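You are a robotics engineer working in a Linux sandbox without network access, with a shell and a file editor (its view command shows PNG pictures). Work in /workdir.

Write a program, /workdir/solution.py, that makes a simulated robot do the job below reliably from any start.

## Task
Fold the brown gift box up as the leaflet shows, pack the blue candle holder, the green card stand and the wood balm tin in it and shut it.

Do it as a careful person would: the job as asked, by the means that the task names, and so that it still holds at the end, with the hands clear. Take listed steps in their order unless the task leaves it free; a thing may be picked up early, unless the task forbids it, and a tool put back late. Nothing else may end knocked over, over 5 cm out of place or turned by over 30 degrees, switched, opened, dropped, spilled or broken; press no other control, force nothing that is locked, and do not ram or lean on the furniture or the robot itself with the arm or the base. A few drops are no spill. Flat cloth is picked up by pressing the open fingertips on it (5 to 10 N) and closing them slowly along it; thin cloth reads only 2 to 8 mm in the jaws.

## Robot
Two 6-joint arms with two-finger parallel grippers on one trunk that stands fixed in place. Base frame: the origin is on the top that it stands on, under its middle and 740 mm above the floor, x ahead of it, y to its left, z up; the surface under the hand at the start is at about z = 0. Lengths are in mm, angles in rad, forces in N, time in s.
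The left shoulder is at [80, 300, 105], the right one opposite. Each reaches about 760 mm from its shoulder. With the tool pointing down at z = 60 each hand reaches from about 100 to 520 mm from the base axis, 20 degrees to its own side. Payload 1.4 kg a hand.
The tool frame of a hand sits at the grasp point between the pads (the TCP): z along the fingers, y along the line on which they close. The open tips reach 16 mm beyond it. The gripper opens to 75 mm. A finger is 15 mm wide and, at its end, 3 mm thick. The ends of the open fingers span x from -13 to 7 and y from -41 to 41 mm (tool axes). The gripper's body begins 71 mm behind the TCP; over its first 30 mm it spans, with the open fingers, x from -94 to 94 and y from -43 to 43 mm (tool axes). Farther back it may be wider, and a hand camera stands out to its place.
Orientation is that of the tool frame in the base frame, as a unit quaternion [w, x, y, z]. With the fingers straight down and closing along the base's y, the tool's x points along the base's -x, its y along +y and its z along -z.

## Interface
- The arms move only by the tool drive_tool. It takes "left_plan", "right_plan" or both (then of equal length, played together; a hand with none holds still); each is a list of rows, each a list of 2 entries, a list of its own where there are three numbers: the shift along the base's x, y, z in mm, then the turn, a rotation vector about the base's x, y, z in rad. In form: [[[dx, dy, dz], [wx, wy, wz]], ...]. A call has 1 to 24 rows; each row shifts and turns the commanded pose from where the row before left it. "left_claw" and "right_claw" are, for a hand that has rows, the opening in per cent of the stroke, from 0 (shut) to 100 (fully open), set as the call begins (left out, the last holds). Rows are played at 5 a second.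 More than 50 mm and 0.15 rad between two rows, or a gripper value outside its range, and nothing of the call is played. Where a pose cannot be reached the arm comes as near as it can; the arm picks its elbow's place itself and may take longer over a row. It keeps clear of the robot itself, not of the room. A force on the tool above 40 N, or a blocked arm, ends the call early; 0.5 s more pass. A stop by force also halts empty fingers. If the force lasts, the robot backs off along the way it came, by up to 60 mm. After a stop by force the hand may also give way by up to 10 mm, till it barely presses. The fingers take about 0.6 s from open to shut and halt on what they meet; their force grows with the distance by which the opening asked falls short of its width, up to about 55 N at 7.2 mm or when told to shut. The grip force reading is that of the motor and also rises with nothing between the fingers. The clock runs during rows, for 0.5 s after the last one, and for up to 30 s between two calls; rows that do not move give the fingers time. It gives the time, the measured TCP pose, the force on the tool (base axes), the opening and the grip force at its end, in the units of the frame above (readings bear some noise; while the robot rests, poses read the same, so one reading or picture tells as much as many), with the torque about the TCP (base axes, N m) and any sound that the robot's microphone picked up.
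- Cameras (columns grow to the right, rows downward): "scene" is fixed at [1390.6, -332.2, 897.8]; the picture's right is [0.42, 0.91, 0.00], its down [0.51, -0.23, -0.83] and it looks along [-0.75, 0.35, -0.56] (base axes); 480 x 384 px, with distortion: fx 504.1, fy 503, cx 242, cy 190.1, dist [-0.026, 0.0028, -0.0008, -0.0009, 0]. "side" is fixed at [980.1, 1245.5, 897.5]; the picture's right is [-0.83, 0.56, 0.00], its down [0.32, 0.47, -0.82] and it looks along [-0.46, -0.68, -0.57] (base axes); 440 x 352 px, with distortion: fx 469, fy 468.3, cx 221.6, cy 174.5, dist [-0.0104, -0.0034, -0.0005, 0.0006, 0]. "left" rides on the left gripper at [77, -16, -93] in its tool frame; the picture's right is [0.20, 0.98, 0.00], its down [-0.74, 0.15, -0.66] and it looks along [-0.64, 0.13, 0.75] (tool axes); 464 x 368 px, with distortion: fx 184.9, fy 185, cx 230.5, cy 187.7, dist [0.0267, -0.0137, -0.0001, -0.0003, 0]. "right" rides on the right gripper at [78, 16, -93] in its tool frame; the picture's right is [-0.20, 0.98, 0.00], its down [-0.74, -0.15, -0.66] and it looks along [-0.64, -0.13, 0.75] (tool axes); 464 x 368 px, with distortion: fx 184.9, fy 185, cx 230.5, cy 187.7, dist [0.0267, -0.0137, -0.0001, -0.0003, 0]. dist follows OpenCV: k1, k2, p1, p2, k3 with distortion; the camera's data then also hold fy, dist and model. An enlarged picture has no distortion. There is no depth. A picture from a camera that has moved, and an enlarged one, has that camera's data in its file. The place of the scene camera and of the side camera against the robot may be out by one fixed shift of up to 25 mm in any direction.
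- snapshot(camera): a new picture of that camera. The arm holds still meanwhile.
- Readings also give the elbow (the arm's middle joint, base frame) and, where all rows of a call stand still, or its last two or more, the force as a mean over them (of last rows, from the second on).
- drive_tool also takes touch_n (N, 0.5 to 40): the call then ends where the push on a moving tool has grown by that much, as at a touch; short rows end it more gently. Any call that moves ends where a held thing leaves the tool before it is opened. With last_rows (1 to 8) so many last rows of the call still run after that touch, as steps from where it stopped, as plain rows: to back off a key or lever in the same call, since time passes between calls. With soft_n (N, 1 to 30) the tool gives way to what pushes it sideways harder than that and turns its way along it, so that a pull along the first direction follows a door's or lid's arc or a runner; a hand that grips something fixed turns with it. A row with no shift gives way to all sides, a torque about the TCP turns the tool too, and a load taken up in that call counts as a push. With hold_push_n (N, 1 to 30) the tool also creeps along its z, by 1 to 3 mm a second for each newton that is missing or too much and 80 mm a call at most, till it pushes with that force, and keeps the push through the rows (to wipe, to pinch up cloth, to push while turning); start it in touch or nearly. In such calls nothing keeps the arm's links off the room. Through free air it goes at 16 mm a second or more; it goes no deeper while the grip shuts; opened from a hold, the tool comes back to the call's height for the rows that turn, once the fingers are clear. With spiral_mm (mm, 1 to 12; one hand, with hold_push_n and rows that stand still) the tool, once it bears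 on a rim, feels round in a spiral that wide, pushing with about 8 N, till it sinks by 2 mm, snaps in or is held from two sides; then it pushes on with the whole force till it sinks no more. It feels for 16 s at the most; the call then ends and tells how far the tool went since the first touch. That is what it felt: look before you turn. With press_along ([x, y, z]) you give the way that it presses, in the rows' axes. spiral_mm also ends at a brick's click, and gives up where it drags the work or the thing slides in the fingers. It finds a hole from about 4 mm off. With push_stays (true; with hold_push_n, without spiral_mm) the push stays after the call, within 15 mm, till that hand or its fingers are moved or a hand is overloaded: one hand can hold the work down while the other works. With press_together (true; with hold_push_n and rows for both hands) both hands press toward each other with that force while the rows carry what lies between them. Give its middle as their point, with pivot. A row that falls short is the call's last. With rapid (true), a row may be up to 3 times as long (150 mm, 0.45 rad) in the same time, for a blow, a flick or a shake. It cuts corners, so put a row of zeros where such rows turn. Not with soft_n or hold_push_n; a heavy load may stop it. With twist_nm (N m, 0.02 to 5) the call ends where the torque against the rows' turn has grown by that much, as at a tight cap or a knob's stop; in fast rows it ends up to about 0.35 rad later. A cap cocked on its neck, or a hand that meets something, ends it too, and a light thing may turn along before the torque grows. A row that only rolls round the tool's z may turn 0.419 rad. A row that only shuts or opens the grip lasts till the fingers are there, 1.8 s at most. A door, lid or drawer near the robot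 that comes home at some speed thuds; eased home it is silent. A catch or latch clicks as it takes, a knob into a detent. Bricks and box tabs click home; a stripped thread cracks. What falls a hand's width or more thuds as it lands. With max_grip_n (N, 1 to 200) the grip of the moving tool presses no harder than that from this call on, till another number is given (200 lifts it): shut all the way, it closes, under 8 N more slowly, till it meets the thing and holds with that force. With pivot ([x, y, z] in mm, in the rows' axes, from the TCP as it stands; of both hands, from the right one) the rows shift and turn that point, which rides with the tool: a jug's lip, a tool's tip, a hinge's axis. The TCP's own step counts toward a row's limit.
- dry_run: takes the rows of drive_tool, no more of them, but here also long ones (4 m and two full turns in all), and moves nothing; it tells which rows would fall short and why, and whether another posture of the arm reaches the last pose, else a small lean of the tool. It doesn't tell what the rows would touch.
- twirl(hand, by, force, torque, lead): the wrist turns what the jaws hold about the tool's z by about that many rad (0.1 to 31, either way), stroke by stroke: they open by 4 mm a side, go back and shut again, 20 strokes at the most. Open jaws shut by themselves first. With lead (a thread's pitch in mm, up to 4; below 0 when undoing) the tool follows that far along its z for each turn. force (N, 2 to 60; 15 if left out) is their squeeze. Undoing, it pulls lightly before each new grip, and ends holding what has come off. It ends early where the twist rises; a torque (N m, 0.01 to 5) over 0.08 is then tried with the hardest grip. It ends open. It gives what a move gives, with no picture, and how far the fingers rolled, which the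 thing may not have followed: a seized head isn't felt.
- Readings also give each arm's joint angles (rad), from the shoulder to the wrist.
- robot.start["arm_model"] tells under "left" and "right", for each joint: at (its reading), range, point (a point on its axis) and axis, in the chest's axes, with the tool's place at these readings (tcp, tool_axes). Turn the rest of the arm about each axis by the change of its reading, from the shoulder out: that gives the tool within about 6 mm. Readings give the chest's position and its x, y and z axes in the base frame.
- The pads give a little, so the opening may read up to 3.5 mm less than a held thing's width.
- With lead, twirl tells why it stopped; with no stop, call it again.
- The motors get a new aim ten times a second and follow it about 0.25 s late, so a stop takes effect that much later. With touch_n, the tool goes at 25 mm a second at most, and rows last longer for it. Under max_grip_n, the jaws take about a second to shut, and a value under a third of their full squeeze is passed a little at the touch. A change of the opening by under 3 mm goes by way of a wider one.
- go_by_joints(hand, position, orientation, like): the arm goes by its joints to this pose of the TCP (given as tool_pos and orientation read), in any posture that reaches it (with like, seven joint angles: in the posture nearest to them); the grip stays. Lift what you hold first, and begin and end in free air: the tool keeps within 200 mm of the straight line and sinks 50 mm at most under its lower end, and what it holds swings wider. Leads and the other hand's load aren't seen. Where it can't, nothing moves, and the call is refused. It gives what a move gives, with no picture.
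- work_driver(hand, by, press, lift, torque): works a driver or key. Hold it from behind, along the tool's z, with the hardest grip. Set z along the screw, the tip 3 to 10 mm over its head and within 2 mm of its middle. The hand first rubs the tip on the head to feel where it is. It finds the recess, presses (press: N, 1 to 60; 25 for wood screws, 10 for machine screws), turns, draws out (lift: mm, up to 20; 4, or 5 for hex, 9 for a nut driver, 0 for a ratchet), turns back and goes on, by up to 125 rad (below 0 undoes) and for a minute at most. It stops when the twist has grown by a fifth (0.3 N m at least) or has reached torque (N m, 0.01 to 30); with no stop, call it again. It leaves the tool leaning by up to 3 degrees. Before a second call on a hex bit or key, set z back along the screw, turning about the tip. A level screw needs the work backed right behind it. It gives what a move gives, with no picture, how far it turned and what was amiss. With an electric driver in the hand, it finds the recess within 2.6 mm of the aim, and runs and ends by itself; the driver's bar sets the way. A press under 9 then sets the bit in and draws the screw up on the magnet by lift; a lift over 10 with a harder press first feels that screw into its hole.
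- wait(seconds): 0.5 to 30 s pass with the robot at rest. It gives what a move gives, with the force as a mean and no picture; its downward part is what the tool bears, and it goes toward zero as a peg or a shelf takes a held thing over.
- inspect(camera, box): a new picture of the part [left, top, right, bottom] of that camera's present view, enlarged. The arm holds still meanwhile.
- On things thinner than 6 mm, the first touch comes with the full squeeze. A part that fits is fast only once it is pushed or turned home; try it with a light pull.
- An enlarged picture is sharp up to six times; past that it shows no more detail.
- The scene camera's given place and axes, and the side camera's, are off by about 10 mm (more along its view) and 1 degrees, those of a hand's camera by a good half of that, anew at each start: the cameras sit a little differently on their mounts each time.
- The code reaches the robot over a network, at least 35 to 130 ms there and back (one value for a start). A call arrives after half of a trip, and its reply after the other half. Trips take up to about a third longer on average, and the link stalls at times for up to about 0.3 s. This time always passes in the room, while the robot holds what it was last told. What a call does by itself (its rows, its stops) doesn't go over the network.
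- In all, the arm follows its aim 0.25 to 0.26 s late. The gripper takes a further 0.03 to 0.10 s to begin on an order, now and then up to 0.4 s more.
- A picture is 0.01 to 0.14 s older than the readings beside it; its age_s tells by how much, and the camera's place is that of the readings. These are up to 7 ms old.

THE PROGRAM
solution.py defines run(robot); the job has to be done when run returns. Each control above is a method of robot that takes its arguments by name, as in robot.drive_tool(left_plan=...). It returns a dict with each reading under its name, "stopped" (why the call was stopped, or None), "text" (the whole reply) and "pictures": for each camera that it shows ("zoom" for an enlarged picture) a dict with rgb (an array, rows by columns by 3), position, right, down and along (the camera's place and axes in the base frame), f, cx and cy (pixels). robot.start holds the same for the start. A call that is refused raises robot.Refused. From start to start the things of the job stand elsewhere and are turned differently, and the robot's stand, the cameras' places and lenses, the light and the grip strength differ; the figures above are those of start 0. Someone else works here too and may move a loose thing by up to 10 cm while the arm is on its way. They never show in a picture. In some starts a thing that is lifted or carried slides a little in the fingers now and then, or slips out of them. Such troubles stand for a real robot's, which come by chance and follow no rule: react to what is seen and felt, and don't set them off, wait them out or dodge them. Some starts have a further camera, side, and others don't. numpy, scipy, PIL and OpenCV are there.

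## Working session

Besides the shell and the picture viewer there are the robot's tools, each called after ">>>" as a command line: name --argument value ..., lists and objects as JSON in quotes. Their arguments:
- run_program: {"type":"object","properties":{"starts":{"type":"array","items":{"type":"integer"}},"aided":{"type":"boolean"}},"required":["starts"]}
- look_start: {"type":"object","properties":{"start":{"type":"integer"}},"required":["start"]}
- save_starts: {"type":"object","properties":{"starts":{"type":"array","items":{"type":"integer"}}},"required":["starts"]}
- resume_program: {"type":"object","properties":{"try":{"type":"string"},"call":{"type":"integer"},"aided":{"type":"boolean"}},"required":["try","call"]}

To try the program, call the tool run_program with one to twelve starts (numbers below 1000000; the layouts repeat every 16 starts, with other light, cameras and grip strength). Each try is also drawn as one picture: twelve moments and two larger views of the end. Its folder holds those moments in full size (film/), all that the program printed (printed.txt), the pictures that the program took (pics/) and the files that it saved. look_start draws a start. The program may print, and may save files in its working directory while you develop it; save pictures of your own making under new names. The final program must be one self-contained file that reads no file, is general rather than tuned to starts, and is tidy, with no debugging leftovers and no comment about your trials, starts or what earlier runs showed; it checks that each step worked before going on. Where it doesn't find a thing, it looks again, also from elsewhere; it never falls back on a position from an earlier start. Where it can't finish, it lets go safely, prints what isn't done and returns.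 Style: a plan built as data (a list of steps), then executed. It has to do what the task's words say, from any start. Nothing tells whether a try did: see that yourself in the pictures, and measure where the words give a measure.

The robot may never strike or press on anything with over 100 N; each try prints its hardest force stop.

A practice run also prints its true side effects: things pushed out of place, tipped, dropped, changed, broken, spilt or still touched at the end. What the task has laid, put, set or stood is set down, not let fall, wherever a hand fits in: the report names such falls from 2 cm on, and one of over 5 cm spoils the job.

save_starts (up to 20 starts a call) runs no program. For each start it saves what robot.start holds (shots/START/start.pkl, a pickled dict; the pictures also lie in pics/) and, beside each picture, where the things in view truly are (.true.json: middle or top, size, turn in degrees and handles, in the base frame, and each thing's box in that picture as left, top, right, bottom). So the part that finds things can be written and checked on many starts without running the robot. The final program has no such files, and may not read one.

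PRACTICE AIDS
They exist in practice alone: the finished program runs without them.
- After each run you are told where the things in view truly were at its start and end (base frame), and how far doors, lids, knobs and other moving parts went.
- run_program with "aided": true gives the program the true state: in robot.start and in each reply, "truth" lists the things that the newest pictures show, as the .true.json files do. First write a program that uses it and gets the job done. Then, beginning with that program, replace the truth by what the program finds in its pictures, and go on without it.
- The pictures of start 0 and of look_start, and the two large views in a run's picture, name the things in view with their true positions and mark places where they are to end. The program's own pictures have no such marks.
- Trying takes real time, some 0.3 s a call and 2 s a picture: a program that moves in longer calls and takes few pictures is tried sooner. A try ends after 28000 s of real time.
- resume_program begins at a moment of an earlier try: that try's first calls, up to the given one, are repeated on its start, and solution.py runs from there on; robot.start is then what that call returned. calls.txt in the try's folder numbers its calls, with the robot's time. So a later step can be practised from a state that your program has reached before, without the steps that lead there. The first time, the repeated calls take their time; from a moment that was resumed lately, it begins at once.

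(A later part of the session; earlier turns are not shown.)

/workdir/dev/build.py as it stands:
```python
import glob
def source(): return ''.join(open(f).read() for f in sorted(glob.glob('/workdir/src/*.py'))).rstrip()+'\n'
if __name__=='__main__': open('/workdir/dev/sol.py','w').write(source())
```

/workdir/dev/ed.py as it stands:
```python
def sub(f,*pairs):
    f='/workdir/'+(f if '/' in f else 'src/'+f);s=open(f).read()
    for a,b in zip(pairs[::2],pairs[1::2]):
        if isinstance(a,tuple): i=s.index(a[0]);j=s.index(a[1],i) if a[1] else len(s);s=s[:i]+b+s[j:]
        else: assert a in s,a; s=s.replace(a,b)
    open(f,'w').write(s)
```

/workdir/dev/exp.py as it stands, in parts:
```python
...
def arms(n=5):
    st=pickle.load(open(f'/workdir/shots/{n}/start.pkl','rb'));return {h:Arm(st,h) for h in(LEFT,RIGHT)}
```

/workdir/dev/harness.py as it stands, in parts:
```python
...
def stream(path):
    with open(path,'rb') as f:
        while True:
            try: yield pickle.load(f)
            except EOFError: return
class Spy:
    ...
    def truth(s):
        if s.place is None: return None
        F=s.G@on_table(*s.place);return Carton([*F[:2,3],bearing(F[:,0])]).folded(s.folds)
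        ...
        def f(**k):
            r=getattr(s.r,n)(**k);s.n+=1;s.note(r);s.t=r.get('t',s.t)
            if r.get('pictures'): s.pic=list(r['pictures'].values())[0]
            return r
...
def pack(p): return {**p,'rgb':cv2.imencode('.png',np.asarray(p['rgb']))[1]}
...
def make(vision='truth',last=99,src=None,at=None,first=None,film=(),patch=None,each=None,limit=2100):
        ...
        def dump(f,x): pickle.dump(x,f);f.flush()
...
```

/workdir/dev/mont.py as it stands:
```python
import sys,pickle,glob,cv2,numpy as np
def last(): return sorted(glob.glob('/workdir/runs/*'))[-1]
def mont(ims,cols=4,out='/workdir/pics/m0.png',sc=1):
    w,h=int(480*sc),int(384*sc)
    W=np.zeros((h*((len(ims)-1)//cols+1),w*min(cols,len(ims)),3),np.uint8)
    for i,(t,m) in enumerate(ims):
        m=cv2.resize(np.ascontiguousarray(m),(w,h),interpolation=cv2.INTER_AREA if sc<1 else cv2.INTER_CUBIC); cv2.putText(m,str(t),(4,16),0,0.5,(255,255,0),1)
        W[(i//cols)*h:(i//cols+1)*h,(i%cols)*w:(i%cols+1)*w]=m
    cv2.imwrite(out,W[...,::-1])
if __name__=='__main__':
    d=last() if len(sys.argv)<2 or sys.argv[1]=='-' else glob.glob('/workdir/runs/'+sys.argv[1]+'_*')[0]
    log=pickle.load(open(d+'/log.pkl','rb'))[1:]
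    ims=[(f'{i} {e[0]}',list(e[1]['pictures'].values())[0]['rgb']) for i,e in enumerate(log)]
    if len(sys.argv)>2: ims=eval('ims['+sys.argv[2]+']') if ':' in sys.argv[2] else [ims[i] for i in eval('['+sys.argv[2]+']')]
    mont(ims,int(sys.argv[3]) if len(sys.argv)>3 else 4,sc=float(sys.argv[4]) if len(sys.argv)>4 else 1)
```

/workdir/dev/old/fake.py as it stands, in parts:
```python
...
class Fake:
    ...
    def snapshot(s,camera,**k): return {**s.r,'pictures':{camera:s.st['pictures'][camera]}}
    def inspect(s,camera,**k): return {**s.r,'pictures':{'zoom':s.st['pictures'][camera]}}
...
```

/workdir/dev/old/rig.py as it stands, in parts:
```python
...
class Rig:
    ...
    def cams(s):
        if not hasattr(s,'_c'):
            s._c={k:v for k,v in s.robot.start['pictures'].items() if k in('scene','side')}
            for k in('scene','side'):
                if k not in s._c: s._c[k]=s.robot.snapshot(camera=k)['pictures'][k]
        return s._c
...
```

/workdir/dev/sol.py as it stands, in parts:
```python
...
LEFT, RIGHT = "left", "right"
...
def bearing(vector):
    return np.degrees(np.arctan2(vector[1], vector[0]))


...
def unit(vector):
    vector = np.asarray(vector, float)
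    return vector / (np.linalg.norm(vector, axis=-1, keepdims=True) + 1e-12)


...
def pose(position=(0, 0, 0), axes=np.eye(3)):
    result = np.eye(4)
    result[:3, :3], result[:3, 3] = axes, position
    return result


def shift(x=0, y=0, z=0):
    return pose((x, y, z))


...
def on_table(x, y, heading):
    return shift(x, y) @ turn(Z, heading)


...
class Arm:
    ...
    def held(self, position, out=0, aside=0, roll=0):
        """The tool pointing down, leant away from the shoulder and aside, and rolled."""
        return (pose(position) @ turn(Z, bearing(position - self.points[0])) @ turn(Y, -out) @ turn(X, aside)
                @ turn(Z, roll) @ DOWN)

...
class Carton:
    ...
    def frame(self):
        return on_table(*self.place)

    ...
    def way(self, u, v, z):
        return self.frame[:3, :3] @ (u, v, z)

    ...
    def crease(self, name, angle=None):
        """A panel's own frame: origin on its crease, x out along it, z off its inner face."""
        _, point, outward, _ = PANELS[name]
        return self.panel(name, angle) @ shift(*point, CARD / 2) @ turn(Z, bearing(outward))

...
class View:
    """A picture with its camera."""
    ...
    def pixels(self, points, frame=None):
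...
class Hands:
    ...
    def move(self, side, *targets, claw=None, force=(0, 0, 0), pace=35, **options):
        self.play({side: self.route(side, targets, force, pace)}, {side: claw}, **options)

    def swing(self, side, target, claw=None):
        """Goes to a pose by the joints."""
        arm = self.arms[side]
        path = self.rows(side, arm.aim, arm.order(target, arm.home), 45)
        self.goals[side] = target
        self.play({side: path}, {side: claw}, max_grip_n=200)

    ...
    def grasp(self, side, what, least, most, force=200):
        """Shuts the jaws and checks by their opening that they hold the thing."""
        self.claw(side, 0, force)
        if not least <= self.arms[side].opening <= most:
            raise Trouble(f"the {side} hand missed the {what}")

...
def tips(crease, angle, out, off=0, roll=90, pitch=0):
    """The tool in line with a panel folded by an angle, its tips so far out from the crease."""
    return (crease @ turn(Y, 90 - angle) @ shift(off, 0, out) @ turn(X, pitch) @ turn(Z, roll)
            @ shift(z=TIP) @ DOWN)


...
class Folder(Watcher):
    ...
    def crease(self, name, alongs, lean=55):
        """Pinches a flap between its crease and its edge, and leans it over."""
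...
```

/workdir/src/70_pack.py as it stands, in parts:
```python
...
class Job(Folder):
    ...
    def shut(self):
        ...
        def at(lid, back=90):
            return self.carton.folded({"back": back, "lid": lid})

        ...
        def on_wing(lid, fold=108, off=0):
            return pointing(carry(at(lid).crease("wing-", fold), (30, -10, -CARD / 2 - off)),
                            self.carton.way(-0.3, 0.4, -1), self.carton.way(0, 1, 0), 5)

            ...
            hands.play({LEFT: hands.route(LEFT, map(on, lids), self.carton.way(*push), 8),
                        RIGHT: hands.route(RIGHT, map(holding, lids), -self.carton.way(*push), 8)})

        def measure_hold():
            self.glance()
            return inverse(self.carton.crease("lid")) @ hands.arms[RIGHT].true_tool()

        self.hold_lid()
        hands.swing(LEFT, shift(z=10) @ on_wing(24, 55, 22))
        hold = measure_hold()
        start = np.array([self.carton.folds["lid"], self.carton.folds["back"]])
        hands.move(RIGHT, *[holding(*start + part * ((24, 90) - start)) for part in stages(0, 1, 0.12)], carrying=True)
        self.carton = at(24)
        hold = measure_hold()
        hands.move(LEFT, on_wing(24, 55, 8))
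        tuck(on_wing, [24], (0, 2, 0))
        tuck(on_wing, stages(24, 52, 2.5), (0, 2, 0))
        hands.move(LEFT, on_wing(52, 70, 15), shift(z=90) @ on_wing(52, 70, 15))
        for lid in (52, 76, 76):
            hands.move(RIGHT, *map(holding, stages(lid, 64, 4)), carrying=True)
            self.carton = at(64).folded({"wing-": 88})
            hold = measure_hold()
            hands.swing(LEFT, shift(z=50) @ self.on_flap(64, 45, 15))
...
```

```bash
cd /workdir; cat src/10_base.py src/20_carton.py
```

```text
"""Folds the gift box, packs the candle holder, the card stand and the balm tin, and shuts it.

Lengths are in mm, forces in N, fold angles in degrees and joint angles in rad.
Poses are 4 x 4 matrices.
"""
import re
from collections import namedtuple
from contextlib import suppress
from functools import lru_cache
from itertools import product

import cv2
import numpy as np
from scipy.optimize import least_squares
from scipy.spatial.transform import Rotation

X, Y, Z = np.eye(3)
LEFT, RIGHT = "left", "right"


class Trouble(Exception):
    """A step did not work."""


# ---------------------------------------------------------------- geometry

def sin(degrees):
    return np.sin(np.radians(degrees))


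def cos(degrees):
    return np.cos(np.radians(degrees))


def bearing(vector):
    return np.degrees(np.arctan2(vector[1], vector[0]))


def wrapped(degrees, period=360):
    return (degrees + period / 2) % period - period / 2


def stages(start, end, step):
    """Values from just after start up to end, at most a step apart."""
    return np.linspace(start, end, int(abs(end - start) / step) + 2)[1:]


def unit(vector):
    vector = np.asarray(vector, float)
    return vector / (np.linalg.norm(vector, axis=-1, keepdims=True) + 1e-12)


def cross(a, b):
    a, b = np.asarray(a), np.asarray(b)
    return a[..., [1, 2, 0]] * b[..., [2, 0, 1]] - a[..., [2, 0, 1]] * b[..., [1, 2, 0]]


def pose(position=(0, 0, 0), axes=np.eye(3)):
    result = np.eye(4)
    result[:3, :3], result[:3, 3] = axes, position
    return result


def shift(x=0, y=0, z=0):
    return pose((x, y, z))


def turn(axis, degrees, point=(0, 0, 0)):
    """The rotation about a line through a point."""
    x, y, z = axis
    skew = np.array([[0, -z, y], [z, 0, -x], [-y, x, 0]])
    angle = np.radians(degrees)
    axes = np.eye(3) + np.sin(angle) * skew + (1 - np.cos(angle)) * skew @ skew
    return pose(point - axes @ point, axes)


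def twist(six):
    return pose(six[:3], Rotation.from_rotvec(six[3:]).as_matrix())


def untwist(frame):
    return np.r_[frame[:3, 3], Rotation.from_matrix(frame[:3, :3]).as_rotvec()]


def inverse(frame):
    return pose(-frame[:3, :3].T @ frame[:3, 3], frame[:3, :3].T)


def carry(frame, points):
    return np.asarray(points, float) @ frame[:3, :3].T + frame[:3, 3]


def difference(start, end):
    """Shift and rotation vector, in the outer axes, that lead from one pose to another."""
    return untwist(pose(end[:3, 3] - start[:3, 3], end[:3, :3] @ start[:3, :3].T))


def advance(frame, six):
    return pose(frame[:3, 3] + six[:3], twist(six)[:3, :3] @ frame[:3, :3])


def squared_up(columns):
    return Rotation.from_matrix(np.array(columns, float).T).as_matrix()


def on_table(x, y, heading):
    return shift(x, y) @ turn(Z, heading)


DOWN = turn(Y, 180)


# ---------------------------------------------------------------- arms

JOINTS = [0, 1, 3, 4, 5, 6]
STIFFNESS = np.array([200, 200, 200, 16, 14, 12])  # N m per rad
WRIST_PLAY = 0.0042  # rad to either side
WRIST_ROOM = 0.06  # rad kept off the end of the wrist's pitch
STRETCHED = 0.3  # rad of the elbow, under which the arm is too nearly straight
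TIP = 16  # from the TCP to the fingertips
OPEN = 75
# Spread of what the readings hide: joint offsets, the arm's mount and the camera's mount.
ERROR_SPREAD = np.r_[0.008, 0.012, 0.008, [0.035] * 3, [4] * 3, [0.011] * 3, [4] * 3, [0.007] * 3]


class Arm:
    """Kinematics of one arm, with the errors that its readings do not show."""

    def __init__(self, start, side):
        model, chest = start["arm_model"][side], np.array(start["chest position"])
        self.side = side
        self.home = np.array(model["at"])[JOINTS]
        self.limits = np.array(model["range"])[JOINTS]
        self.points = np.array(model["point"])[JOINTS] + chest
        self.axes = unit(np.array(model["axis"])[JOINTS])
        self.tool = pose(np.array(model["tcp"]) + chest, squared_up(model["tool_axes"]))
        self.errors = np.zeros(len(ERROR_SPREAD))
        self.take(start)
        self.aim = self.joints
        self.mount = inverse(self.forward(self.joints)) @ View(start["pictures"][side]).frame

    def take(self, reply):
        w, *xyz = reply[self.side + "_orientation"]
        tool = pose(reply[self.side + "_tool_pos"], Rotation.from_quat([*xyz, w]).as_matrix())
        self.joints = self.solve(tool, np.array(reply[self.side + "_joint angles"])[JOINTS])
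        self.opening = reply[self.side + "_opening"]
        self.force = np.array(reply[self.side + "_contact_force"])

    def chain(self, joints):
        """The tool's pose, and a point on and the direction of each joint's axis."""
        frame, points, axes = np.eye(4), [], []
        for point, axis, angle in zip(self.points, self.axes, np.degrees(joints - self.home)):
            points.append(carry(frame, point))
            axes.append(frame[:3, :3] @ axis)
            frame = frame @ turn(axis, angle, point)
        return frame @ self.tool, np.array(points), np.array(axes)

    def forward(self, joints):
        return self.chain(joints)[0]

    def solve(self, target, joints):
        for _ in range(60):
            tool, points, axes = self.chain(joints)
            miss = difference(tool, target) * [1, 1, 1, 200, 200, 200]
            if np.linalg.norm(miss) < 0.03:
                break
            slope = np.hstack([cross(axes, tool[:3, 3] - points), 200 * axes])
            step = np.linalg.solve(slope @ slope.T + 20 * np.eye(6), slope @ miss)
            joints = joints + step * min(1, 0.4 / np.abs(step).max())
        return joints

    def room(self, target):
        """By how many degrees the joints stay off their ends with the tool at a pose."""
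        joints = self.solve(inverse(self.stand) @ target, self.home)
        miss = np.linalg.norm(difference(self.stand @ self.forward(joints), target)[:3])
        joints = joints - self.errors[:6]
        return np.degrees(np.minimum(joints - self.limits[:, 0], self.limits[:, 1] - joints).min()) - 20 * miss

    def held(self, position, out=0, aside=0, roll=0):
        """The tool pointing down, leant away from the shoulder and aside, and rolled."""
        return (pose(position) @ turn(Z, bearing(position - self.points[0])) @ turn(Y, -out) @ turn(X, aside)
                @ turn(Z, roll) @ DOWN)

    def hidden(self, joints):
        """How far the links stand from what the motors read: offsets, and play taken up by weight."""
        tool, points, axes = self.chain(joints)
        weight_at = 0.37 * points[5] + 0.63 * carry(tool, (-44, 0, -90))
        levers = (cross(weight_at - points[3:5], -Z) * axes[3:5]).sum(1)
        return self.errors[:6] + np.r_[0, 0, 0, WRIST_PLAY * np.tanh(levers / 5), 0]

    @property
    def stand(self):
        return pose(self.points[0]) @ twist(self.errors[6:12]) @ pose(-self.points[0])

    def true_tool(self, joints=None):
        joints = self.joints if joints is None else joints
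        return self.stand @ self.forward(joints + self.hidden(joints))

    def true_camera(self, joints):
        return self.true_tool(joints) @ self.mount @ twist(self.errors[12:])

    def order(self, target, near, force=(0, 0, 0)):
        """The motor angles at which the tool truly stands at a pose while its tips exert a force.

        Where the arm does not bend or stretch that far, the tool leans about its tips.
        """
        target = inverse(self.stand) @ target
        for _ in range(25):
            joints = self.solve(target, near)
            tool, points, axes = self.chain(joints)
            excess = joints[3] + max(0, -self.errors[3]) + WRIST_ROOM - self.limits[3, 1]
            if joints[2] < STRETCHED and joints[3] > 0.5:
                excess = max(excess, 0.06)
            if excess < 0.003:
                break
            target = turn(axes[3], -np.degrees(min(0.1, 0.6 * excess)), carry(target, TIP * Z)) @ target
        torques = cross(axes, carry(tool, TIP * Z) - points) @ np.asarray(force) / 1000
        motors = joints - self.hidden(joints)
        low, high = self.limits.T + [[0.01], [-0.01]]
        if np.linalg.norm(difference(tool, target)[:3]) > 8 or np.abs(motors - np.clip(motors, low, high)).max() > 0.15:
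            raise Trouble(f"the {self.side} hand does not reach there")
        return np.clip(motors + torques / STIFFNESS, low, high)


# ---------------------------------------------------------------- the carton

CARD = 3.0  # thickness


def both_halves(half):
    return half + [(u, -v) for u, v in reversed(half)]


def list_panels():
    """name: (parent, point on the crease, direction away from it, outline) on the flat blank.

    The origin is the middle of the floor; x leads to the front wall and y to the side marked +.
    """
    panels = {
        "floor": (None, (0, 0), (1, 0), both_halves([(81.5, 86.5), (-81.5, 86.5)])),
        "front": ("floor", (81.5, 0), (1, 0), both_halves([(130.7, 88.2), (81.5, 88.2)])),
        "top": ("front", (130.7, 0), (1, 0), both_halves([(137.4, 84), (130.7, 84)])),
        "inner": ("top", (137.4, 0), (1, 0),
                  both_halves([(184, 30), (187, 32), (187, 64), (184, 66), (184, 81.3), (137.4, 84)])),
        "back": ("floor", (-81.5, 0), (-1, 0), both_halves([(-81.5, 86.6), (-131, 86.6)])),
        "lid": ("back", (-131, 0), (-1, 0), both_halves([(-131, 82.3), (-282.5, 82.3)])),
        "flap": ("lid", (-282.5, 0), (-1, 0), both_halves([(-282.5, 77), (-322.8, 65.5)])),
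    }
    paired = {
        "side": ("floor", (0, 86.5), (0, 1), [(78.4, 86.5), (78.4, 135.8), (-78.4, 135.8), (-78.4, 86.5)]),
        "front ear": ("side", (78.4, 86.5), (1, 0),
                      [(78.4, 90), (137.7, 90), (137.7, 124), (118, 133.7), (78.4, 133.7)]),
        "back ear": ("side", (-78.4, 86.5), (-1, 0),
                     [(-78.4, 133.7), (-114.5, 133.7), (-134, 123.7), (-134, 90), (-78.4, 90)]),
        "wing": ("lid", (-206, 82.3), (0, 1),
                 [(-137, 82.3), (-138.6, 90.5), (-144, 99), (-153, 107), (-165.5, 115.5), (-181.4, 123),
                  (-260, 123), (-275.5, 82.3)]),
    }
    for mark, sign in (("+", 1), ("-", -1)):
        for name, (parent, (u, v), (du, dv), outline) in paired.items():
            panels[name + mark] = (parent + mark if parent in paired else parent, (u, sign * v),
                                   (du, sign * dv), [(a, sign * b) for a, b in outline][::sign])
    return panels


PANELS = list_panels()
NAMES = list(PANELS)
SLOTS = [[(72.6, v - 18.5), (72.6, v + 18.5), (77.3, v + 18.5), (77.3, v - 18.5)] for v in (48, -48)]


def depth(name):
    """How far a panel reaches out from its crease."""
    _, point, outward, outline = PANELS[name]
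    return ((np.array(outline) - point) @ outward).max()


@lru_cache(maxsize=256)
def bend(name, angle):
    _, point, outward, _ = PANELS[name]
    return turn(cross([*outward, 0], Z), angle, np.array([*point, CARD / 2]))


class Blank:
    """The flat blank: which panel lies where, and points along the edges of the panels."""

    def __init__(self):
        self.map = np.full((1400, 1400), -1, np.int16)
        outlines = [(i, panel[3]) for i, panel in enumerate(PANELS.values())]
        for index, outline in outlines + [(-1, slot) for slot in SLOTS]:
            cv2.fillPoly(self.map, [np.round(2 * np.array(outline) + 700).astype(np.int32)], index)
        samples = []
        for index, outline in outlines + [(0, slot) for slot in SLOTS]:
            for a, b in zip(np.array(outline, float), np.roll(outline, -1, 0)):
                count = int(np.linalg.norm(b - a) / 4)
                samples += [(index, *(a + (b - a) * (k + 0.5) / count), CARD, *unit(b - a), 0) for k in range(count)]
        samples = np.array(samples)
        beyond = self.panel_at(samples[:, 1:4] + cross(samples[:, 4:], Z))
        kept = (beyond < 0) | (np.arange(len(beyond)) % 2 == 0)
        self.owner, self.points, self.along = samples[kept, 0].astype(int), samples[kept, 1:4], samples[kept, 4:]
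        self.outward = cross(self.along, Z)
        self.cut = beyond[kept] < 0
        self.crease = np.where(self.cut, 0, np.maximum(self.owner, beyond[kept]))

    def panel_at(self, points):
        cells = np.clip(np.round(2 * points[..., :2] + 700), 0, 1399).astype(int)
        return self.map[cells[..., 1], cells[..., 0]]


BLANK = Blank()


class Carton:
    """Where the carton lies and how far each crease is folded."""

    def __init__(self, place, folds=None):
        self.place = np.array(place, float)
        self.folds = dict(folds or dict.fromkeys(PANELS, 0.0))

    @property
    def frame(self):
        return on_table(*self.place)

    def at(self, u, v, z):
        return carry(self.frame, (u, v, z))

    def way(self, u, v, z):
        return self.frame[:3, :3] @ (u, v, z)

    def folded(self, folds):
        return Carton(self.place, {**self.folds, **folds})

    def panel(self, name, angle=None):
        """Takes points of the flat blank to where this panel has them."""
        if name == "floor":
            return self.frame
        return self.panel(PANELS[name][0]) @ bend(name, self.folds[name] if angle is None else angle)

    def crease(self, name, angle=None):
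        """A panel's own frame: origin on its crease, x out along it, z off its inner face."""
        _, point, outward, _ = PANELS[name]
        return self.panel(name, angle) @ shift(*point, CARD / 2) @ turn(Z, bearing(outward))

    def panels(self):
        frames = {"floor": self.frame}
        for name in NAMES[1:]:
            frames[name] = frames[PANELS[name][0]] @ bend(name, self.folds[name])
        return np.array(list(frames.values()))
```

```bash
cd /workdir; ./t 069_start128 778 830; grep -h "^20 " runs/06[6-9]_*/out.txt | cut -c1-120 | head -40
```

```text
785 1251 shut:1475 :1395 L 0 -2 -0 F 4 -0 -2 o40 | 310 219 -171 
786 1253 shut:1475 :1395 L 0 -2 0 F -2 1 0 o40 | 310 219 -171 
787 1255 shut:1475 :1395 L -0 0 0 F 2 0 -1 o2 | 307 225 -173 w-=72
788 1258 shut:1475 :1399 L 3 1 -4 F -1 -0 3 o2 | 304 221 -174 back=68 lid=16 w-=75
789 1261 shut:1475 :1403 R -1 -0 -1 F 3 1 -1 o40 | 304 221 -174 
794 1265 shut:1475 :1405 R 0 0 -1 F 4 1 0 o40 | 304 221 -174 
795 1267 shut:1475 :1406 R -0 4 -0 F 4 6 -1 o40 | 302 232 -176 w+=115 w-=79
796 1268 shut:1475 :1407 R 2 3 -1 F 4 6 -0 o24 | 303 231 -173 back=64 lid=20 w+=134
797 1270 shut:1475 :1408 R 0 3 -1 F 2 5 1 o5 | 301 233 -175 w+=172
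798 1271 shut:1475 :1409 R 0 3 -1 F 1 6 2 o5 | 301 233 -175 
799 1273 shut:1475 :1411 L 2 -3 -5 F 2 -1 0 o28 | 301 235 -175 back=67 lid=17 w-=66
800 1274 shut:1475 :1412 L -3 -1 -2 F -1 0 -2 o28 | 294 233 -173 
801 1275 shut:1475 :1413 L -1 -2 0 F 2 1 -1 o0 | 294 233 -173 w-=55
802 1279 shut:1476 L -1 -0 -0 F -2 -1 0 o0 | 294 234 -174 
807 1284 shut:1479 R -5 1 3 F -1 2 0 o4 | 308 242 178 t1 back=90 lid=21 w-=44
812 1288 shut:1482 L -1 -1 -2 F -3 -0 0 o0 | 305 240 179 t1 
813 1290 shut:1483 :1468 L 2 2 0 F -1 -2 1 o0 R 1 -1 -0 F -1 1 -0 o4 | 305 240 179 t1 w-=56
814 1293 shut:1484 :1468 L 6 5 1 F 0 -1 0 o0 R -5 2 1 F -2 1 2 o4 | 311 239 179 t3 lid=49 w-=46
815 1294 shut:1485 L -2 -9 -5 F -0 -0 -4 o0 | 309 254 -178 t11 lid=44 w-=-12
816 1296 shut:1487 R 0 0 0 F -1 -1 1 o4 | 302 240 -178 t5 lid=61 w-=-4
821 1303 shut:1490 L -0 2 -0 F -0 -1 -2 o0 | 301 239 -178 t4 
822 1305 shut:1491 L -2 -0 1 F 2 1 2 o0 | 301 237 -177 t3 flap=89
823 1306 shut:1492 :1468 L 4 -2 -1 F 2 1 0 o0 R -3 1 0 F -3 -2 1 o4 | 304 235 -178 t3 flap=114 lid=68
824 1308 shut:1493 :1468 L 5 -2 -2 F 2 -1 0 o0 R -3 2 2 F -2 1 2 o4 | 305 234 -178 t3 flap=105 lid=82
825 1310 shut:1497 :1436 L 2 -2 -1 F 1 -0 -1 o0 | 296 236 -176 t3 flap=96
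826 1311 shut:1497 :1437 L 2 -1 -1 F 0 0 1 o0 | 296 236 -176 t3 
827 1313 shut:1501 R 1 -1 3 F -1 -2 1 o32 | 295 235 -176 flap=93 w+=154
828 1314 shut:1503 R 3 -2 6 F -1 -3 2 o32 | 295 227 -180 flap=92 w+=148
829 1316 shut:1503 R 2 -2 7 F 0 -4 1 o32 | 295 225 -180 w+=104
830 1317 shut:1504 R -0 -0 -10 F -0 -1 -2 o32 | 295 225 -180 
20 pack the blue candle h n656 t1068 c2 | 316 214 -172  ERR -0 -1 1 {'flap': -9}
20 pack the blue candle h n765 t1235 c2 | 328 216 -172  ERR -1 -1 0 {'flap': -11}
20 pack the blue candle h n673 t1058 c3 | 326 211 -171  ERR -1 -1 0 {'flap': -9}
20 pack the blue candle h n720 t1120 c2 | 314 216 -172  ERR -1 -2 0 {'flap': -9}
20 pack the blue candle h n784 t1264 c3 | 312 221 -171  ERR -1 0 -0 {'flap': -8}
20 pack the blue candle h n680 t1118 c3 | 319 212 -171  ERR -1 -0 -0 {'flap': -10}
20 pack the blue candle h n727 t1158 c3 | 306 214 -172  ERR -1 -1 0 {'flap': -7}
20 pack the blue candle h n711 t1124 c3 | 329 204 -172 
20 pack the blue candle h n710 t1150 c3 | 325 211 -173 
20 pack the blue candle h n717 t1141 c3 | 323 211 -173  ERR -0 -2 1 {'flap': -9}
20 pack the blue candle h n691 t1109 c2 | 328 212 -171  ERR -0 -1 0 {'flap': -9}
20 pack the blue candle h n727 t1142 c3 | 330 218 -172  ERR -2 -1 0 {'flap': -10}
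20 pack the blue candle h n758 t1184 c3 | 315 218 -171  ERR -2 -1 -0 {'flap': -9}
20 pack the blue candle h n724 t1209 c3 | 318 212 -171 
20 pack the blue candle h n663 t1079 c3 | 309 215 -171  ERR -1 -2 -0 {'flap': -8}
20 pack the blue candle h n709 t1160 c3 | 320 211 -171  ERR -0 -1 0 {'flap': -9}
20 pack the blue candle h n710 t1115 c3 | 323 216 -171  ERR -1 -1 -0 {'flap': -8}
20 pack the blue candle h n743 t1199 c3 | 330 208 -172  ERR -1 -1 0 {'flap': -9}
20 pack the blue candle h n686 t1080 c5 | 311 210 -173 
20 pack the blue candle h n717 t1125 c3 | 311 210 -173 
20 pack the blue candle h n694 t1098 c3 | 328 207 -171  ERR -1 -1 1 {'flap': -10}
20 pack the blue candle h n667 t1071 c5 | 328 216 -172 
20 pack the blue candle h n704 t1120 c5 | 328 216 -172 
20 pack the blue candle h n741 t1170 c4 | 328 216 -172 
20 pack the blue candle h n778 t1219 c4 | 328 216 -172 
20 pack the blue candle h n815 t1268 c4 | 328 216 -172 
20 raise the back wall n646 t1049 c3 | 310 219 -171 back=24 ERR -3 0 -1 {'flap': -9}
20 raise the back wall n674 t1104 c3 | 309 214 -171 back=22 w-=70
20 raise the back wall n649 t1056 c3 | 322 211 -173 back=21 ERR -1 -1 1 {'flap': -8}
20 raise the back wall n631 t1043 c3 | 327 215 -172 back=20 ERR -1 -0 0 {'flap': -8}
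20 raise the back wall n634 t1056 c2 | 327 214 -171 back=20 ERR -2 -1 -0 {'flap': -8}
20 raise the back wall n711 t1134 c2 | 316 214 -171 back=18 ERR -1 0 -1 {'flap': -8}
20 raise the back wall n712 t1132 c3 | 315 213 -172 back=19 ERR -1 -1 1 {'flap': -8}
20 raise the back wall n645 t1056 c2 | 325 216 -171 back=22
```

```bash
cd /workdir; cat runs/069_start131/out.txt | cut -c1-170; cat runs/069_start131/printed.txt | head -30; ls runs/069_start131
```

```text
gauge [-4.4  1.  -0.2]
0 find the blank n90 t122 c10 | 282 260 6 
  !! 99 crease:1000 stopped in row 1 (left hand): the held thing left the tool; the commanded pose is now the measured one
1 crease the first side n109 t151 c1 | 281 267 7 s-=27
1 crease the first side n127 t181 c1 | 280 256 6 s-=71
  draw 128 184 draw_out:1063 L -2 -0 0 F -2 -1 -1 o0 None
  draw 133 188 draw_out:1064 L -1 -1 0 F -1 -0 2 o0 [-117.0, 273.0, 31.0]
  draw 136 191 draw_out:1066 R -1 -1 1 F 1 1 1 o36 [-117.0, 273.0, 31.0]
  draw 139 193 draw_out:1067 R -2 -1 1 F -2 -2 -1 o36 [-117.0, 273.0, 31.0]
  draw 142 196 draw_out:1068 L 0 0 1 F 0 0 1 o0 [-117.0, 273.0, 29.0]
  draw 145 198 draw_out:1069 L -7 -4 -2 F -4 -2 22 o0 [-118.0, 271.0, 26.0]
  draw 148 200 draw_out:1070 grasp:785 R -1 -0 1 F -2 -3 0 o2 [-118.0, 271.0, 26.0]
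  draw 151 204 draw_out:1071 R -15 7 2 F -10 -3 1 o2 [-93.0, 273.0, 24.0]
  draw 154 206 draw_out:1075 let_go:813 R -6 2 -1 F 0 3 1 o2 [-93.0, 273.0, 24.0]
  draw 157 207 draw_out:1075 let_go:814 R -1 1 -3 F -2 -2 -1 o24 [-95.0, 275.0, 24.0]
  draw 160 208 draw_out:1075 let_go:815 R 1 2 -2 F 4 3 0 o24 [-95.0, 275.0, 24.0]
  draw 163 210 draw_out:1075 let_go:817 R 1 1 1 F -3 -3 -2 o24 [-95.0, 275.0, 24.0]
  draw 166 213 draw_out:1076 park:802 R 1 1 -0 F 0 -0 -1 o75 [-95.0, 275.0, 24.0]
  draw 169 214 draw_out:1076 park:803 L 6 -3 -2 F 2 0 7 o0 R 1 1 -0 F -2 0 -1 o75 [-95.0, 275.0, 24.0]
  draw 172 217 draw_out:1077 L -0 -1 -1 F 0 0 -0 o0 [-97.0, 275.0, 24.0]
  draw 175 221 draw_out:1078 L -2 0 0 F -1 0 -1 o0 [-97.0, 275.0, 24.0]
2 free the blank from wh n184 t231 c2 | 342 272 7 s-=62
3 turn the front to the  n191 t250 c0 | 386 321 -103 s-=87 ERR -14 3 0 {'s-': -25}
workdir/dev/harness.py", line 113, in attempt  "/workdir/dev/sol.py", line 1609, in attempt "/workdir/dev/sol.py", line 1536, in <lambda> le "/workdir/dev/sol.py", line 1
real 502 cpu 14
calls.txt
data.pkl
film
film.pkl
film.png
out.txt
pics
printed.txt
sol_used.py
solution.py
state.pkl
trace.txt
```

```bash
cd /workdir; cat dev/film.py; python3 - <<'E'
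import sys; sys.path.insert(0,'dev')
from harness import *
print([ (t,c) for t,c,p in stream('runs/069_start131/film.pkl')])
E
cat dev/ed.py; ls shots/3 shots/3/pics; grep -h -A12 "t-shirt" shots/3/pics/*scene*.true.json | head -40
```

```text
"""python3 dev/film.py RUN cam slice cols scale"""
import sys,glob; sys.path.insert(0,'/workdir/dev')
from harness import *
from mont import mont
d=glob.glob('/workdir/runs/'+sys.argv[1])[0]
ims=[(t,unpack(p)['rgb']) for t,c,p in stream(d+'/film.pkl') if sys.argv[2] in(c,'both')]
print(len(ims));a=sys.argv[3]
mont(eval('ims['+a+']') if ':' in a else [m for m in ims if int(m[0].split()[0]) in eval('['+a+']')],int(sys.argv[4]),sc=float(sys.argv[5]))
[('128 draw_out:1063', 'scene'), ('128 draw_out:1063', 'side'), ('133 draw_out:1064', 'scene'), ('133 draw_out:1064', 'side'), ('136 draw_out:1066', 'scene'), ('136 draw_out:1066', 'side'), ('139 draw_out:1067', 'scene'), ('139 draw_out:1067', 'side'), ('142 draw_out:1068', 'scene'), ('142 draw_out:1068', 'side'), ('145 draw_out:1069', 'scene'), ('145 draw_out:1069', 'side'), ('148 draw_out:1070', 'scene'), ('148 draw_out:1070', 'side'), ('151 draw_out:1071', 'scene'), ('151 draw_out:1071', 'side'), ('154 draw_out:1075', 'scene'), ('154 draw_out:1075', 'side'), ('157 draw_out:1075', 'scene'), ('157 draw_out:1075', 'side'), ('160 draw_out:1075', 'scene'), ('160 draw_out:1075', 'side'), ('163 draw_out:1075', 'scene'), ('163 draw_out:1075', 'side'), ('166 draw_out:1076', 'scene'), ('166 draw_out:1076', 'side'), ('169 draw_out:1076', 'scene'), ('169 draw_out:1076', 'side'), ('172 draw_out:1077', 'scene'), ('172 draw_out:1077', 'side'), ('175 draw_out:1078', 'scene'), ('175 draw_out:1078', 'side')]
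def sub(f,*pairs):
    f='/workdir/'+(f if '/' in f else 'src/'+f);s=open(f).read()
    for a,b in zip(pairs[::2],pairs[1::2]):
        if isinstance(a,tuple): i=s.index(a[0]);j=s.index(a[1],i) if a[1] else len(s);s=s[:i]+b+s[j:]
        else: assert a in s,a; s=s.replace(a,b)
    open(f,'w').write(s)
shots/3:
pics
start.pkl

shots/3/pics:
000_left.json
000_left.png
000_left.true.json
000_right.json
000_right.png
000_right.true.json
000_scene.json
000_scene.png
000_scene.true.json
000_side.json
000_side.png
000_side.true.json
{"time_s": 0.0, "things": [{"name": "brown gift box", "centre": [282.0, 260.0, 2.0], "size": [173.0, 163.0, 3.0], "yaw": 96.0, "tilt": 0, "foot_top_z": [0.0, 3.0], "box": [128, 183, 222, 262]}, {"name": "blue candle holder", "centre": [315.0, -10.0, 14.0], "size": [62.0, 54.0, 20.0], "yaw": 86.0, "tilt": 0, "foot_top_z": [4.0, 24.0], "box": [245, 269, 272, 296]}, {"name": "brown gift box inside", "top": [280.0, 260.0, 3.0], "size": [146.0, 126.0], "yaw": 96.0}, {"name": "green card stand", "centre": [399.0, -16.0, 14.0], "size": [85.0, 42.0, 19.0], "yaw": 86.0, "tilt": 0, "foot_top_z": [4.0, 23.0], "box": [268, 243, 306, 281]}, {"name": "wood balm tin", "centre": [484.0, -22.0, 14.0], "size": [49.0, 49.0, 19.0], "yaw": 86.0, "tilt": 0, "foot_top_z": [4.0, 23.0], "box": [302, 232, 324, 253]}, {"name": "folded green t-shirt", "centre": [455.0, -245.0, 31.0], "size": [189.0, 229.0, 21.0], "yaw": 91.0, "tilt": 0, "foot_top_z": [21.0, 42.0], "box": [322, 259, 409, 374]}, {"name": "brown gift box front wall", "centre": [388.0, 270.0, 2.0], "moves": "turns", "axis": [0.1, -1.0, 0.0], "pivot": [363.0, 268.0, 2.0], "now": -0.0, "shut_open": [90.0, 0.0], "box": [176, 172, 236, 219]}, {"name": "brown gift box wall top", "centre": [416.0, 273.0, 2.0], "moves":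 "turns", "axis": [0.1, -1.0, 0.0], "pivot": [412.0, 273.0, 2.0], "now": 0.0, "shut_open": [90.0, 0.0], "box": [190, 171, 236, 206]}, {"name": "folded green t-shirt", "centre": [445.0, -249.0, 10.0], "size": [189.0, 229.0, 21.0], "yaw": 89.0, "tilt": 0, "foot_top_z": [-2.0, 22.0], "box": [321, 314, 397, 381]}, {"name": "brown gift box inner wall", "centre": [443.0, 276.0, 2.0], "handles": [[459.0, 278.0, 2.0]], "moves": "turns", "axis": [0.1, -1.0, 0.0], "pivot": [419.0, 274.0, 2.0], "now": 0.0, "shut_open": [90.0, 0.0], "box": [192, 162, 248, 205]}, {"name": "brown gift box right front ear", "centre": [378.0, 381.0, 2.0], "handles": [[401.0, 379.0, 2.0]], "moves": "turns", "axis": [0.1, -1.0, 0.0], "pivot": [349.0, 379.0, 2.0], "now": 0.0, "shut_open": [90.0, 0.0], "box": [164, 164, 190, 183]}, {"name": "brown gift box left front ear", "centre": [400.0, 160.0, 2.0], "handles": [[422.0, 172.0, 2.0]], "moves": "turns", "axis": [0.1, -1.0, 0.0], "pivot": [371.0, 156.0, 2.0], "now": 0.0, "shut_open": [90.0, 0.0], "box": [223, 206, 248, 230]}, {"name": "brown gift box right side", "centre": [271.0, 371.0, 2.0], "moves": "turns", "axis": [1.0, 0.1, 0.0], "pivot": [273.0, 346.0, 2.0], "now": -0.0, "shut_open": [90.0, 0.0], "box": [117, 174, 175, 219]}, {"name": "blue t-shirt", "centre": [208.0, -283.0, 31.0], "corners": [[308.0, -333.0, 4.0], [157.0, -164.0, 10.0], [108.0, -237.0, 2.0], [278.0, -379.0, 7.0]], "top_z": 109.0, "own_corners": [[285.0, -276.0, 1.0], [213.0, -286.0, 1.0], [157.0, -182.0, 1.0], [262.0, -358.0, 1.0]], "lies_open": 0.2, "neck": [123.0, -259.0, 5.0], "box": [256, 369, 334, 386]}, {"name": "brown gift box left side", "centre": [293.0, 149.0, 2.0], "moves": "turns", "axis": [-1.0, -0.1, 0.0], "pivot": [291.0, 174.0, 2.0], "now": 0.0, "shut_open": [90.0,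 0.0], "box": [176, 220, 236, 273]}, {"name": "brown gift box back wall", "centre": [176.0, 249.0, 2.0], "moves": "turns", "axis": [-0.1, 1.0, 0.0], "pivot": [201.0, 252.0, 2.0], "now": 0.1, "shut_open": [90.0, 0.0], "box": [113, 220, 175, 276]}]}
```

```bash
cd /workdir; python3 dev/film.py 069_start131 side 128,145,151,175 2 1.3
```

```text
16
```

View /workdir/pics/m0.png

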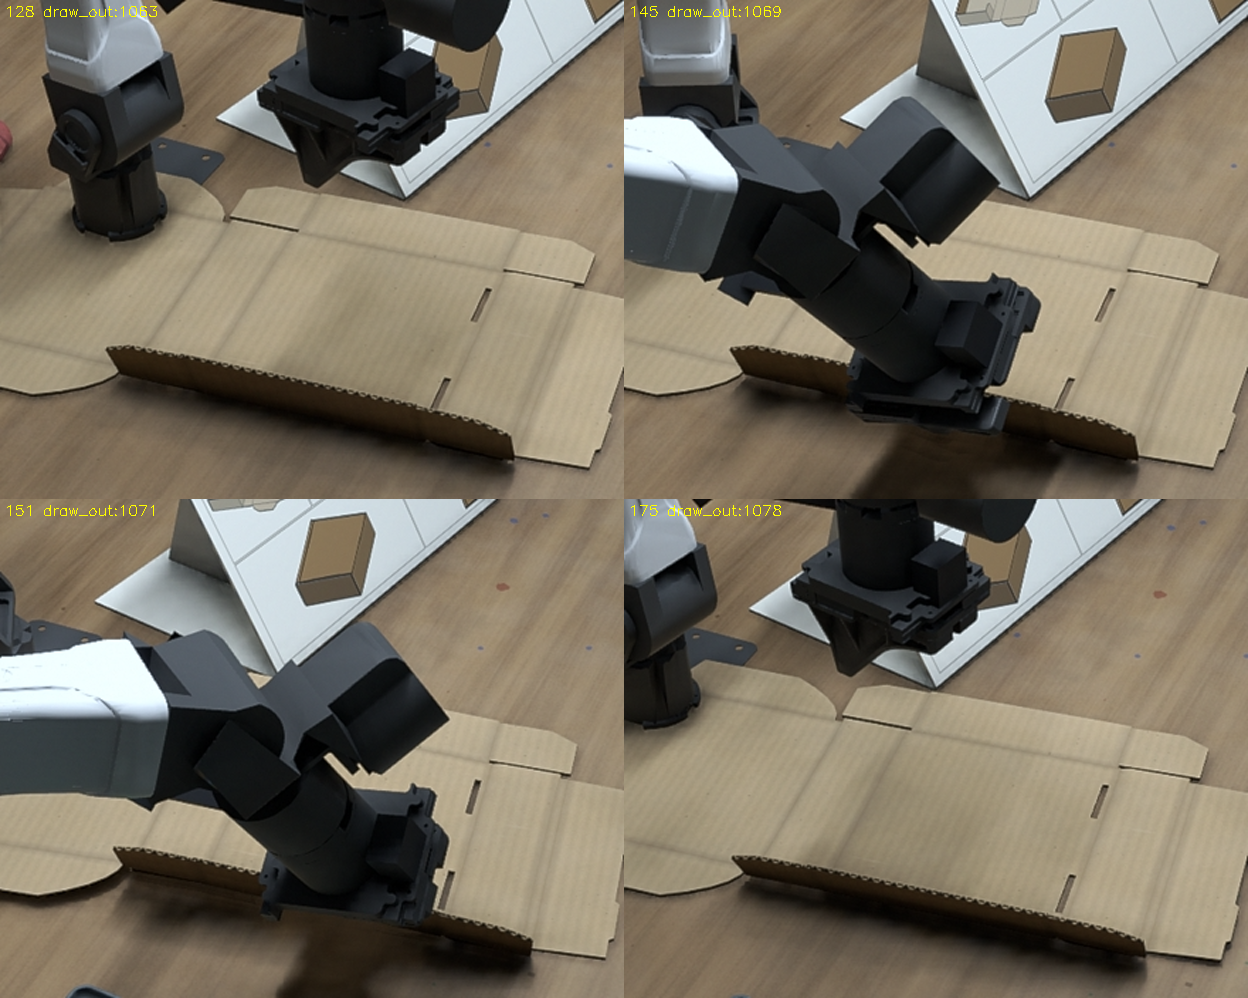

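```bash
cd /workdir; python3 - <<'E'
import sys; sys.path.insert(0,'dev')
from ed import sub
sub('70_pack.py',
"hands.swing(LEFT, shift(z=10) @ on_wing(24, 55, 22))","hands.swing(LEFT, pose(self.carton.way(0, -22, 10)) @ on_wing(24, 55, 22))",
"hands.move(LEFT, on_wing(24, 55, 8))","hands.move(LEFT, on_wing(24, 35, 14), on_wing(24, 55, 8))")
E
python3 dev/build.py; python3 dev/fake.py 4 99 1 2>&1 | tail -12
cat > solution.py <<'E'
import sys; sys.path.insert(0,'/workdir/dev')
from harness import *
def patch(j,g):
    J=type(j);f=open('hook.pkl','wb');cams={}
    def zoom(tag,left=False):
        p=g.truth().at(*j.hook)
        for cam in('side',):
            if cam not in cams: g.snapshot(camera=cam);cams[cam]=View(g.pic)
            v=cams[cam];(x,y),(H,W)=v.pixels(p+[-40,0,0]),v.rgb.shape[:2];a=min(130*v.focal[0]/np.linalg.norm(p-v.frame[:3,3]),W/2-1);b=a*H/W;x=np.clip(x,a,W-a);y=np.clip(y,b,H-b)
            g.inspect(camera=cam,box=[int(round(q)) for q in(x-a,y-b,x+a,y+b)]);pickle.dump((f'{g.n} {tag}',cam,pack(g.pic)),f)
        if left: g.snapshot(camera='left');pickle.dump((f'{g.n} {tag}','left',pack(g.pic)),f)
        f.flush()
    def draw_out(self):
        hands, carton = self.hands, self.carton;j.hook=self.overlap;g.p('overlap',self.overlap)
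        away = carton.way(*unit(self.overlap * [-1, -1, 0]))
        beyond = on_table(*(carton.at(*self.overlap) - 16 * away)[:2], bearing(away))
        pin, ahead = tips(beyond, 108, 5, 0, -90), hands.arms[LEFT].held((250, 260, 130))
        grip = tips(carton.crease("side-", 0) @ shift(y=20), 65, 16, 0, 90, 20)
        zoom('start')
        hands.swing(LEFT, ahead, 0)
        hands.swing(LEFT, shift(z=110) @ pin)
        zoom('above',1)
        hands.swing(RIGHT, grip @ shift(z=-50), 36)
        hands.move(RIGHT, grip, pace=15)
        hands.move(LEFT, shift(z=20) @ pin, pace=15)
        hands.move(LEFT, pin, force=(0, 0, -18), pace=5)
        hands.grasp(RIGHT, "side", 0.8, 13)
        zoom('pinned',1)
        for d in (30,60,90,120,150,180):
            hands.move(RIGHT, pose(d * away + 2 * Z) @ grip, pace=8, carrying=True)
            zoom(f'pull {d}',d in(60,120,180))
        raise RuntimeError('end')
    J.draw_out=draw_out
run=make(vision='real',limit=2500,patch=patch,src='069_start131',at=127,first=2)
E
```

```text
    for n in eval('['+sys.argv[1]+']'): main(n,*map(int,sys.argv[2:]))
                                        ~~~~^^^^^^^^^^^^^^^^^^^^^^^^^^
  File "/workdir/dev/fake.py", line 55, in main
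    sol.attempt(j,st)
    ~~~~~~~~~~~^^^^^^
  File "/workdir/dev/sol.py", line 1609, in attempt
    step.action(job)
    ~~~~~~~~~~~^^^^^
  File "/workdir/dev/sol.py", line 1059, in draw_out
    away = carton.way(*unit(self.overlap * [-1, -1, 0]))
                            ~~~~~~~~~~~~~^~~~~~~~~~~~~
TypeError: can't multiply sequence by non-int of type 'NoneType'
```

>>> resume_program --try "069_start131" --call 127 --aided true

```text
start 131: the program ran to its end; ended at 244 s after 30 calls; force stops 0; side effects: tee red was pushed out of place; carton left side is still touched; picture: runs/070_start131/film.png
truly, at the start (base frame, mm): brown gift box middle [282.0, 260.0, 2.0], turned 96.0 degrees; blue candle holder middle [315.0, -10.0, 14.0], turned 86.0 degrees; brown gift box inside top [280.0, 260.0, 3.0], turned 96.0 degrees; green card stand middle [399.0, -16.0, 14.0], turned 86.0 degrees; wood balm tin middle [484.0, -22.0, 14.0], turned 86.0 degrees; folded green t-shirt middle [455.0, -245.0, 31.0], turned 91.0 degrees; brown gift box front wall middle [388.0, 270.0, 2.0], turned to -0.0 degrees (shut 90.0, open 0.0); brown gift box wall top middle [416.0, 273.0, 2.0], turned to 0.0 degrees (shut 90.0, open 0.0); folded green t-shirt middle [445.0, -249.0, 10.0], turned 89.0 degrees; brown gift box inner wall middle [443.0, 276.0, 2.0], turned to 0.0 degrees (shut 90.0, open 0.0); brown gift box right front ear middle [378.0, 381.0, 2.0], turned to 0.0 degrees (shut 90.0, open 0.0); brown gift box left front ear middle [400.0, 160.0, 2.0], turned to 0.0 degrees (shut 90.0, open 0.0); brown gift box right side middle [271.0, 371.0, 2.0], turned to -0.0 degrees (shut 90.0, open 0.0); blue t-shirt middle [208.0, -283.0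, 31.0], its own corners (two of the hem, then the upper outer ends) [[285.0, -276.0, 1.0], [213.0, -286.0, 1.0], [157.0, -182.0, 1.0], [262.0, -358.0, 1.0]], the middle of its top edge [123.0, -259.0, 5.0], 20% lying open; brown gift box left side middle [293.0, 149.0, 2.0], turned to 0.0 degrees (shut 90.0, open 0.0); brown gift box back wall middle [176.0, 249.0, 2.0], turned to 0.1 degrees (shut 90.0, open 0.0)
truly, at the end (base frame, mm): brown gift box middle [388.0, 320.0, 2.0], turned -13.0 degrees; blue candle holder middle [315.0, -10.0, 14.0], turned 86.0 degrees; brown gift box inside top [388.0, 322.0, 3.0], turned -13.0 degrees; green card stand middle [399.0, -16.0, 14.0], turned 86.0 degrees; wood balm tin middle [484.0, -22.0, 14.0], turned 86.0 degrees; brown gift box left side middle [302.0, 340.0, 26.0], turned to 86.8 degrees (shut 90.0, open 0.0); brown gift box left back ear middle [326.0, 443.0, 26.0], turned to -1.0 degrees (shut 90.0, open 0.0); red t-shirt middle [252.0, 469.0, 17.0], its own corners (two of the hem, then the upper outer ends) [[59.0, 345.0, 3.0], [140.0, 371.0, 1.0], [389.0, 538.0, 5.0], [183.0, 508.0, 2.0]], the middle of its top edge [342.0, 630.0, 3.0], 35% lying open; brown gift box back wall middle [412.0, 424.0, 2.0], turned to 0.0 degrees (shut 90.0, open 0.0); brown gift box left front ear middle [278.0, 235.0, 26.0], turned to -0.8 degrees (shut 90.0, open 0.0); brown gift box front wall middle [364.0, 216.0, 2.0], turned to 0.8 degrees (shut 90.0, open 0.0); brown gift box left lid wing middle [337.0, 548.0, 2.0], turned to -0.0 degrees (shut 90.0, open 0.0); folded green t-shirt middle [455.0, -245.0, 31.0], turned 91.0 degrees; blue t-shirt middle [208.0, -283.0, 31.0], its own corners (two of the hem, then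 the upper outer ends) [[285.0, -276.0, 1.0], [213.0, -286.0, 1.0], [157.0, -182.0, 1.0], [262.0, -358.0, 1.0]], the middle of its top edge [123.0, -259.0, 5.0], 20% lying open; brown gift box lid middle [435.0, 522.0, 2.0], turned to 0.4 degrees (shut 90.0, open 0.0); brown gift box wall top middle [358.0, 189.0, 2.0], turned to 1.1 degrees (shut 90.0, open 0.0)
truly, parts that move: brown gift box front wall turns from 90 (shut) to 0 (open) degrees: -0 at the start, -0 to 2.1 on the way, 0.8 at the end; brown gift box wall top turns from 90 (shut) to 0 (open) degrees: 0 at the start, -0.1 to 1.3 on the way, 1.1 at the end; brown gift box inner wall turns from 90 (shut) to 0 (open) degrees: 0 at the start, -0.1 to 0.7 on the way, 0.7 at the end; brown gift box right front ear turns from 90 (shut) to 0 (open) degrees: 0 at the start, 0 to 0 on the way, 0 at the end; brown gift box left front ear turns from 90 (shut) to 0 (open) degrees: 0 at the start, -3.9 to 0.5 on the way, -0.8 at the end; brown gift box right side turns from 90 (shut) to 0 (open) degrees: -0 at the start, -0 to 0.5 on the way, 0.5 at the end; brown gift box left side turns from 90 (shut) to 0 (open) degrees: 0 at the start, 0 to 137.1 on the way, 86.8 at the end; brown gift box back wall turns from 90 (shut) to 0 (open) degrees: 0.1 at the start, -5.2 to 0.3 on the way, 0 at the end
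```

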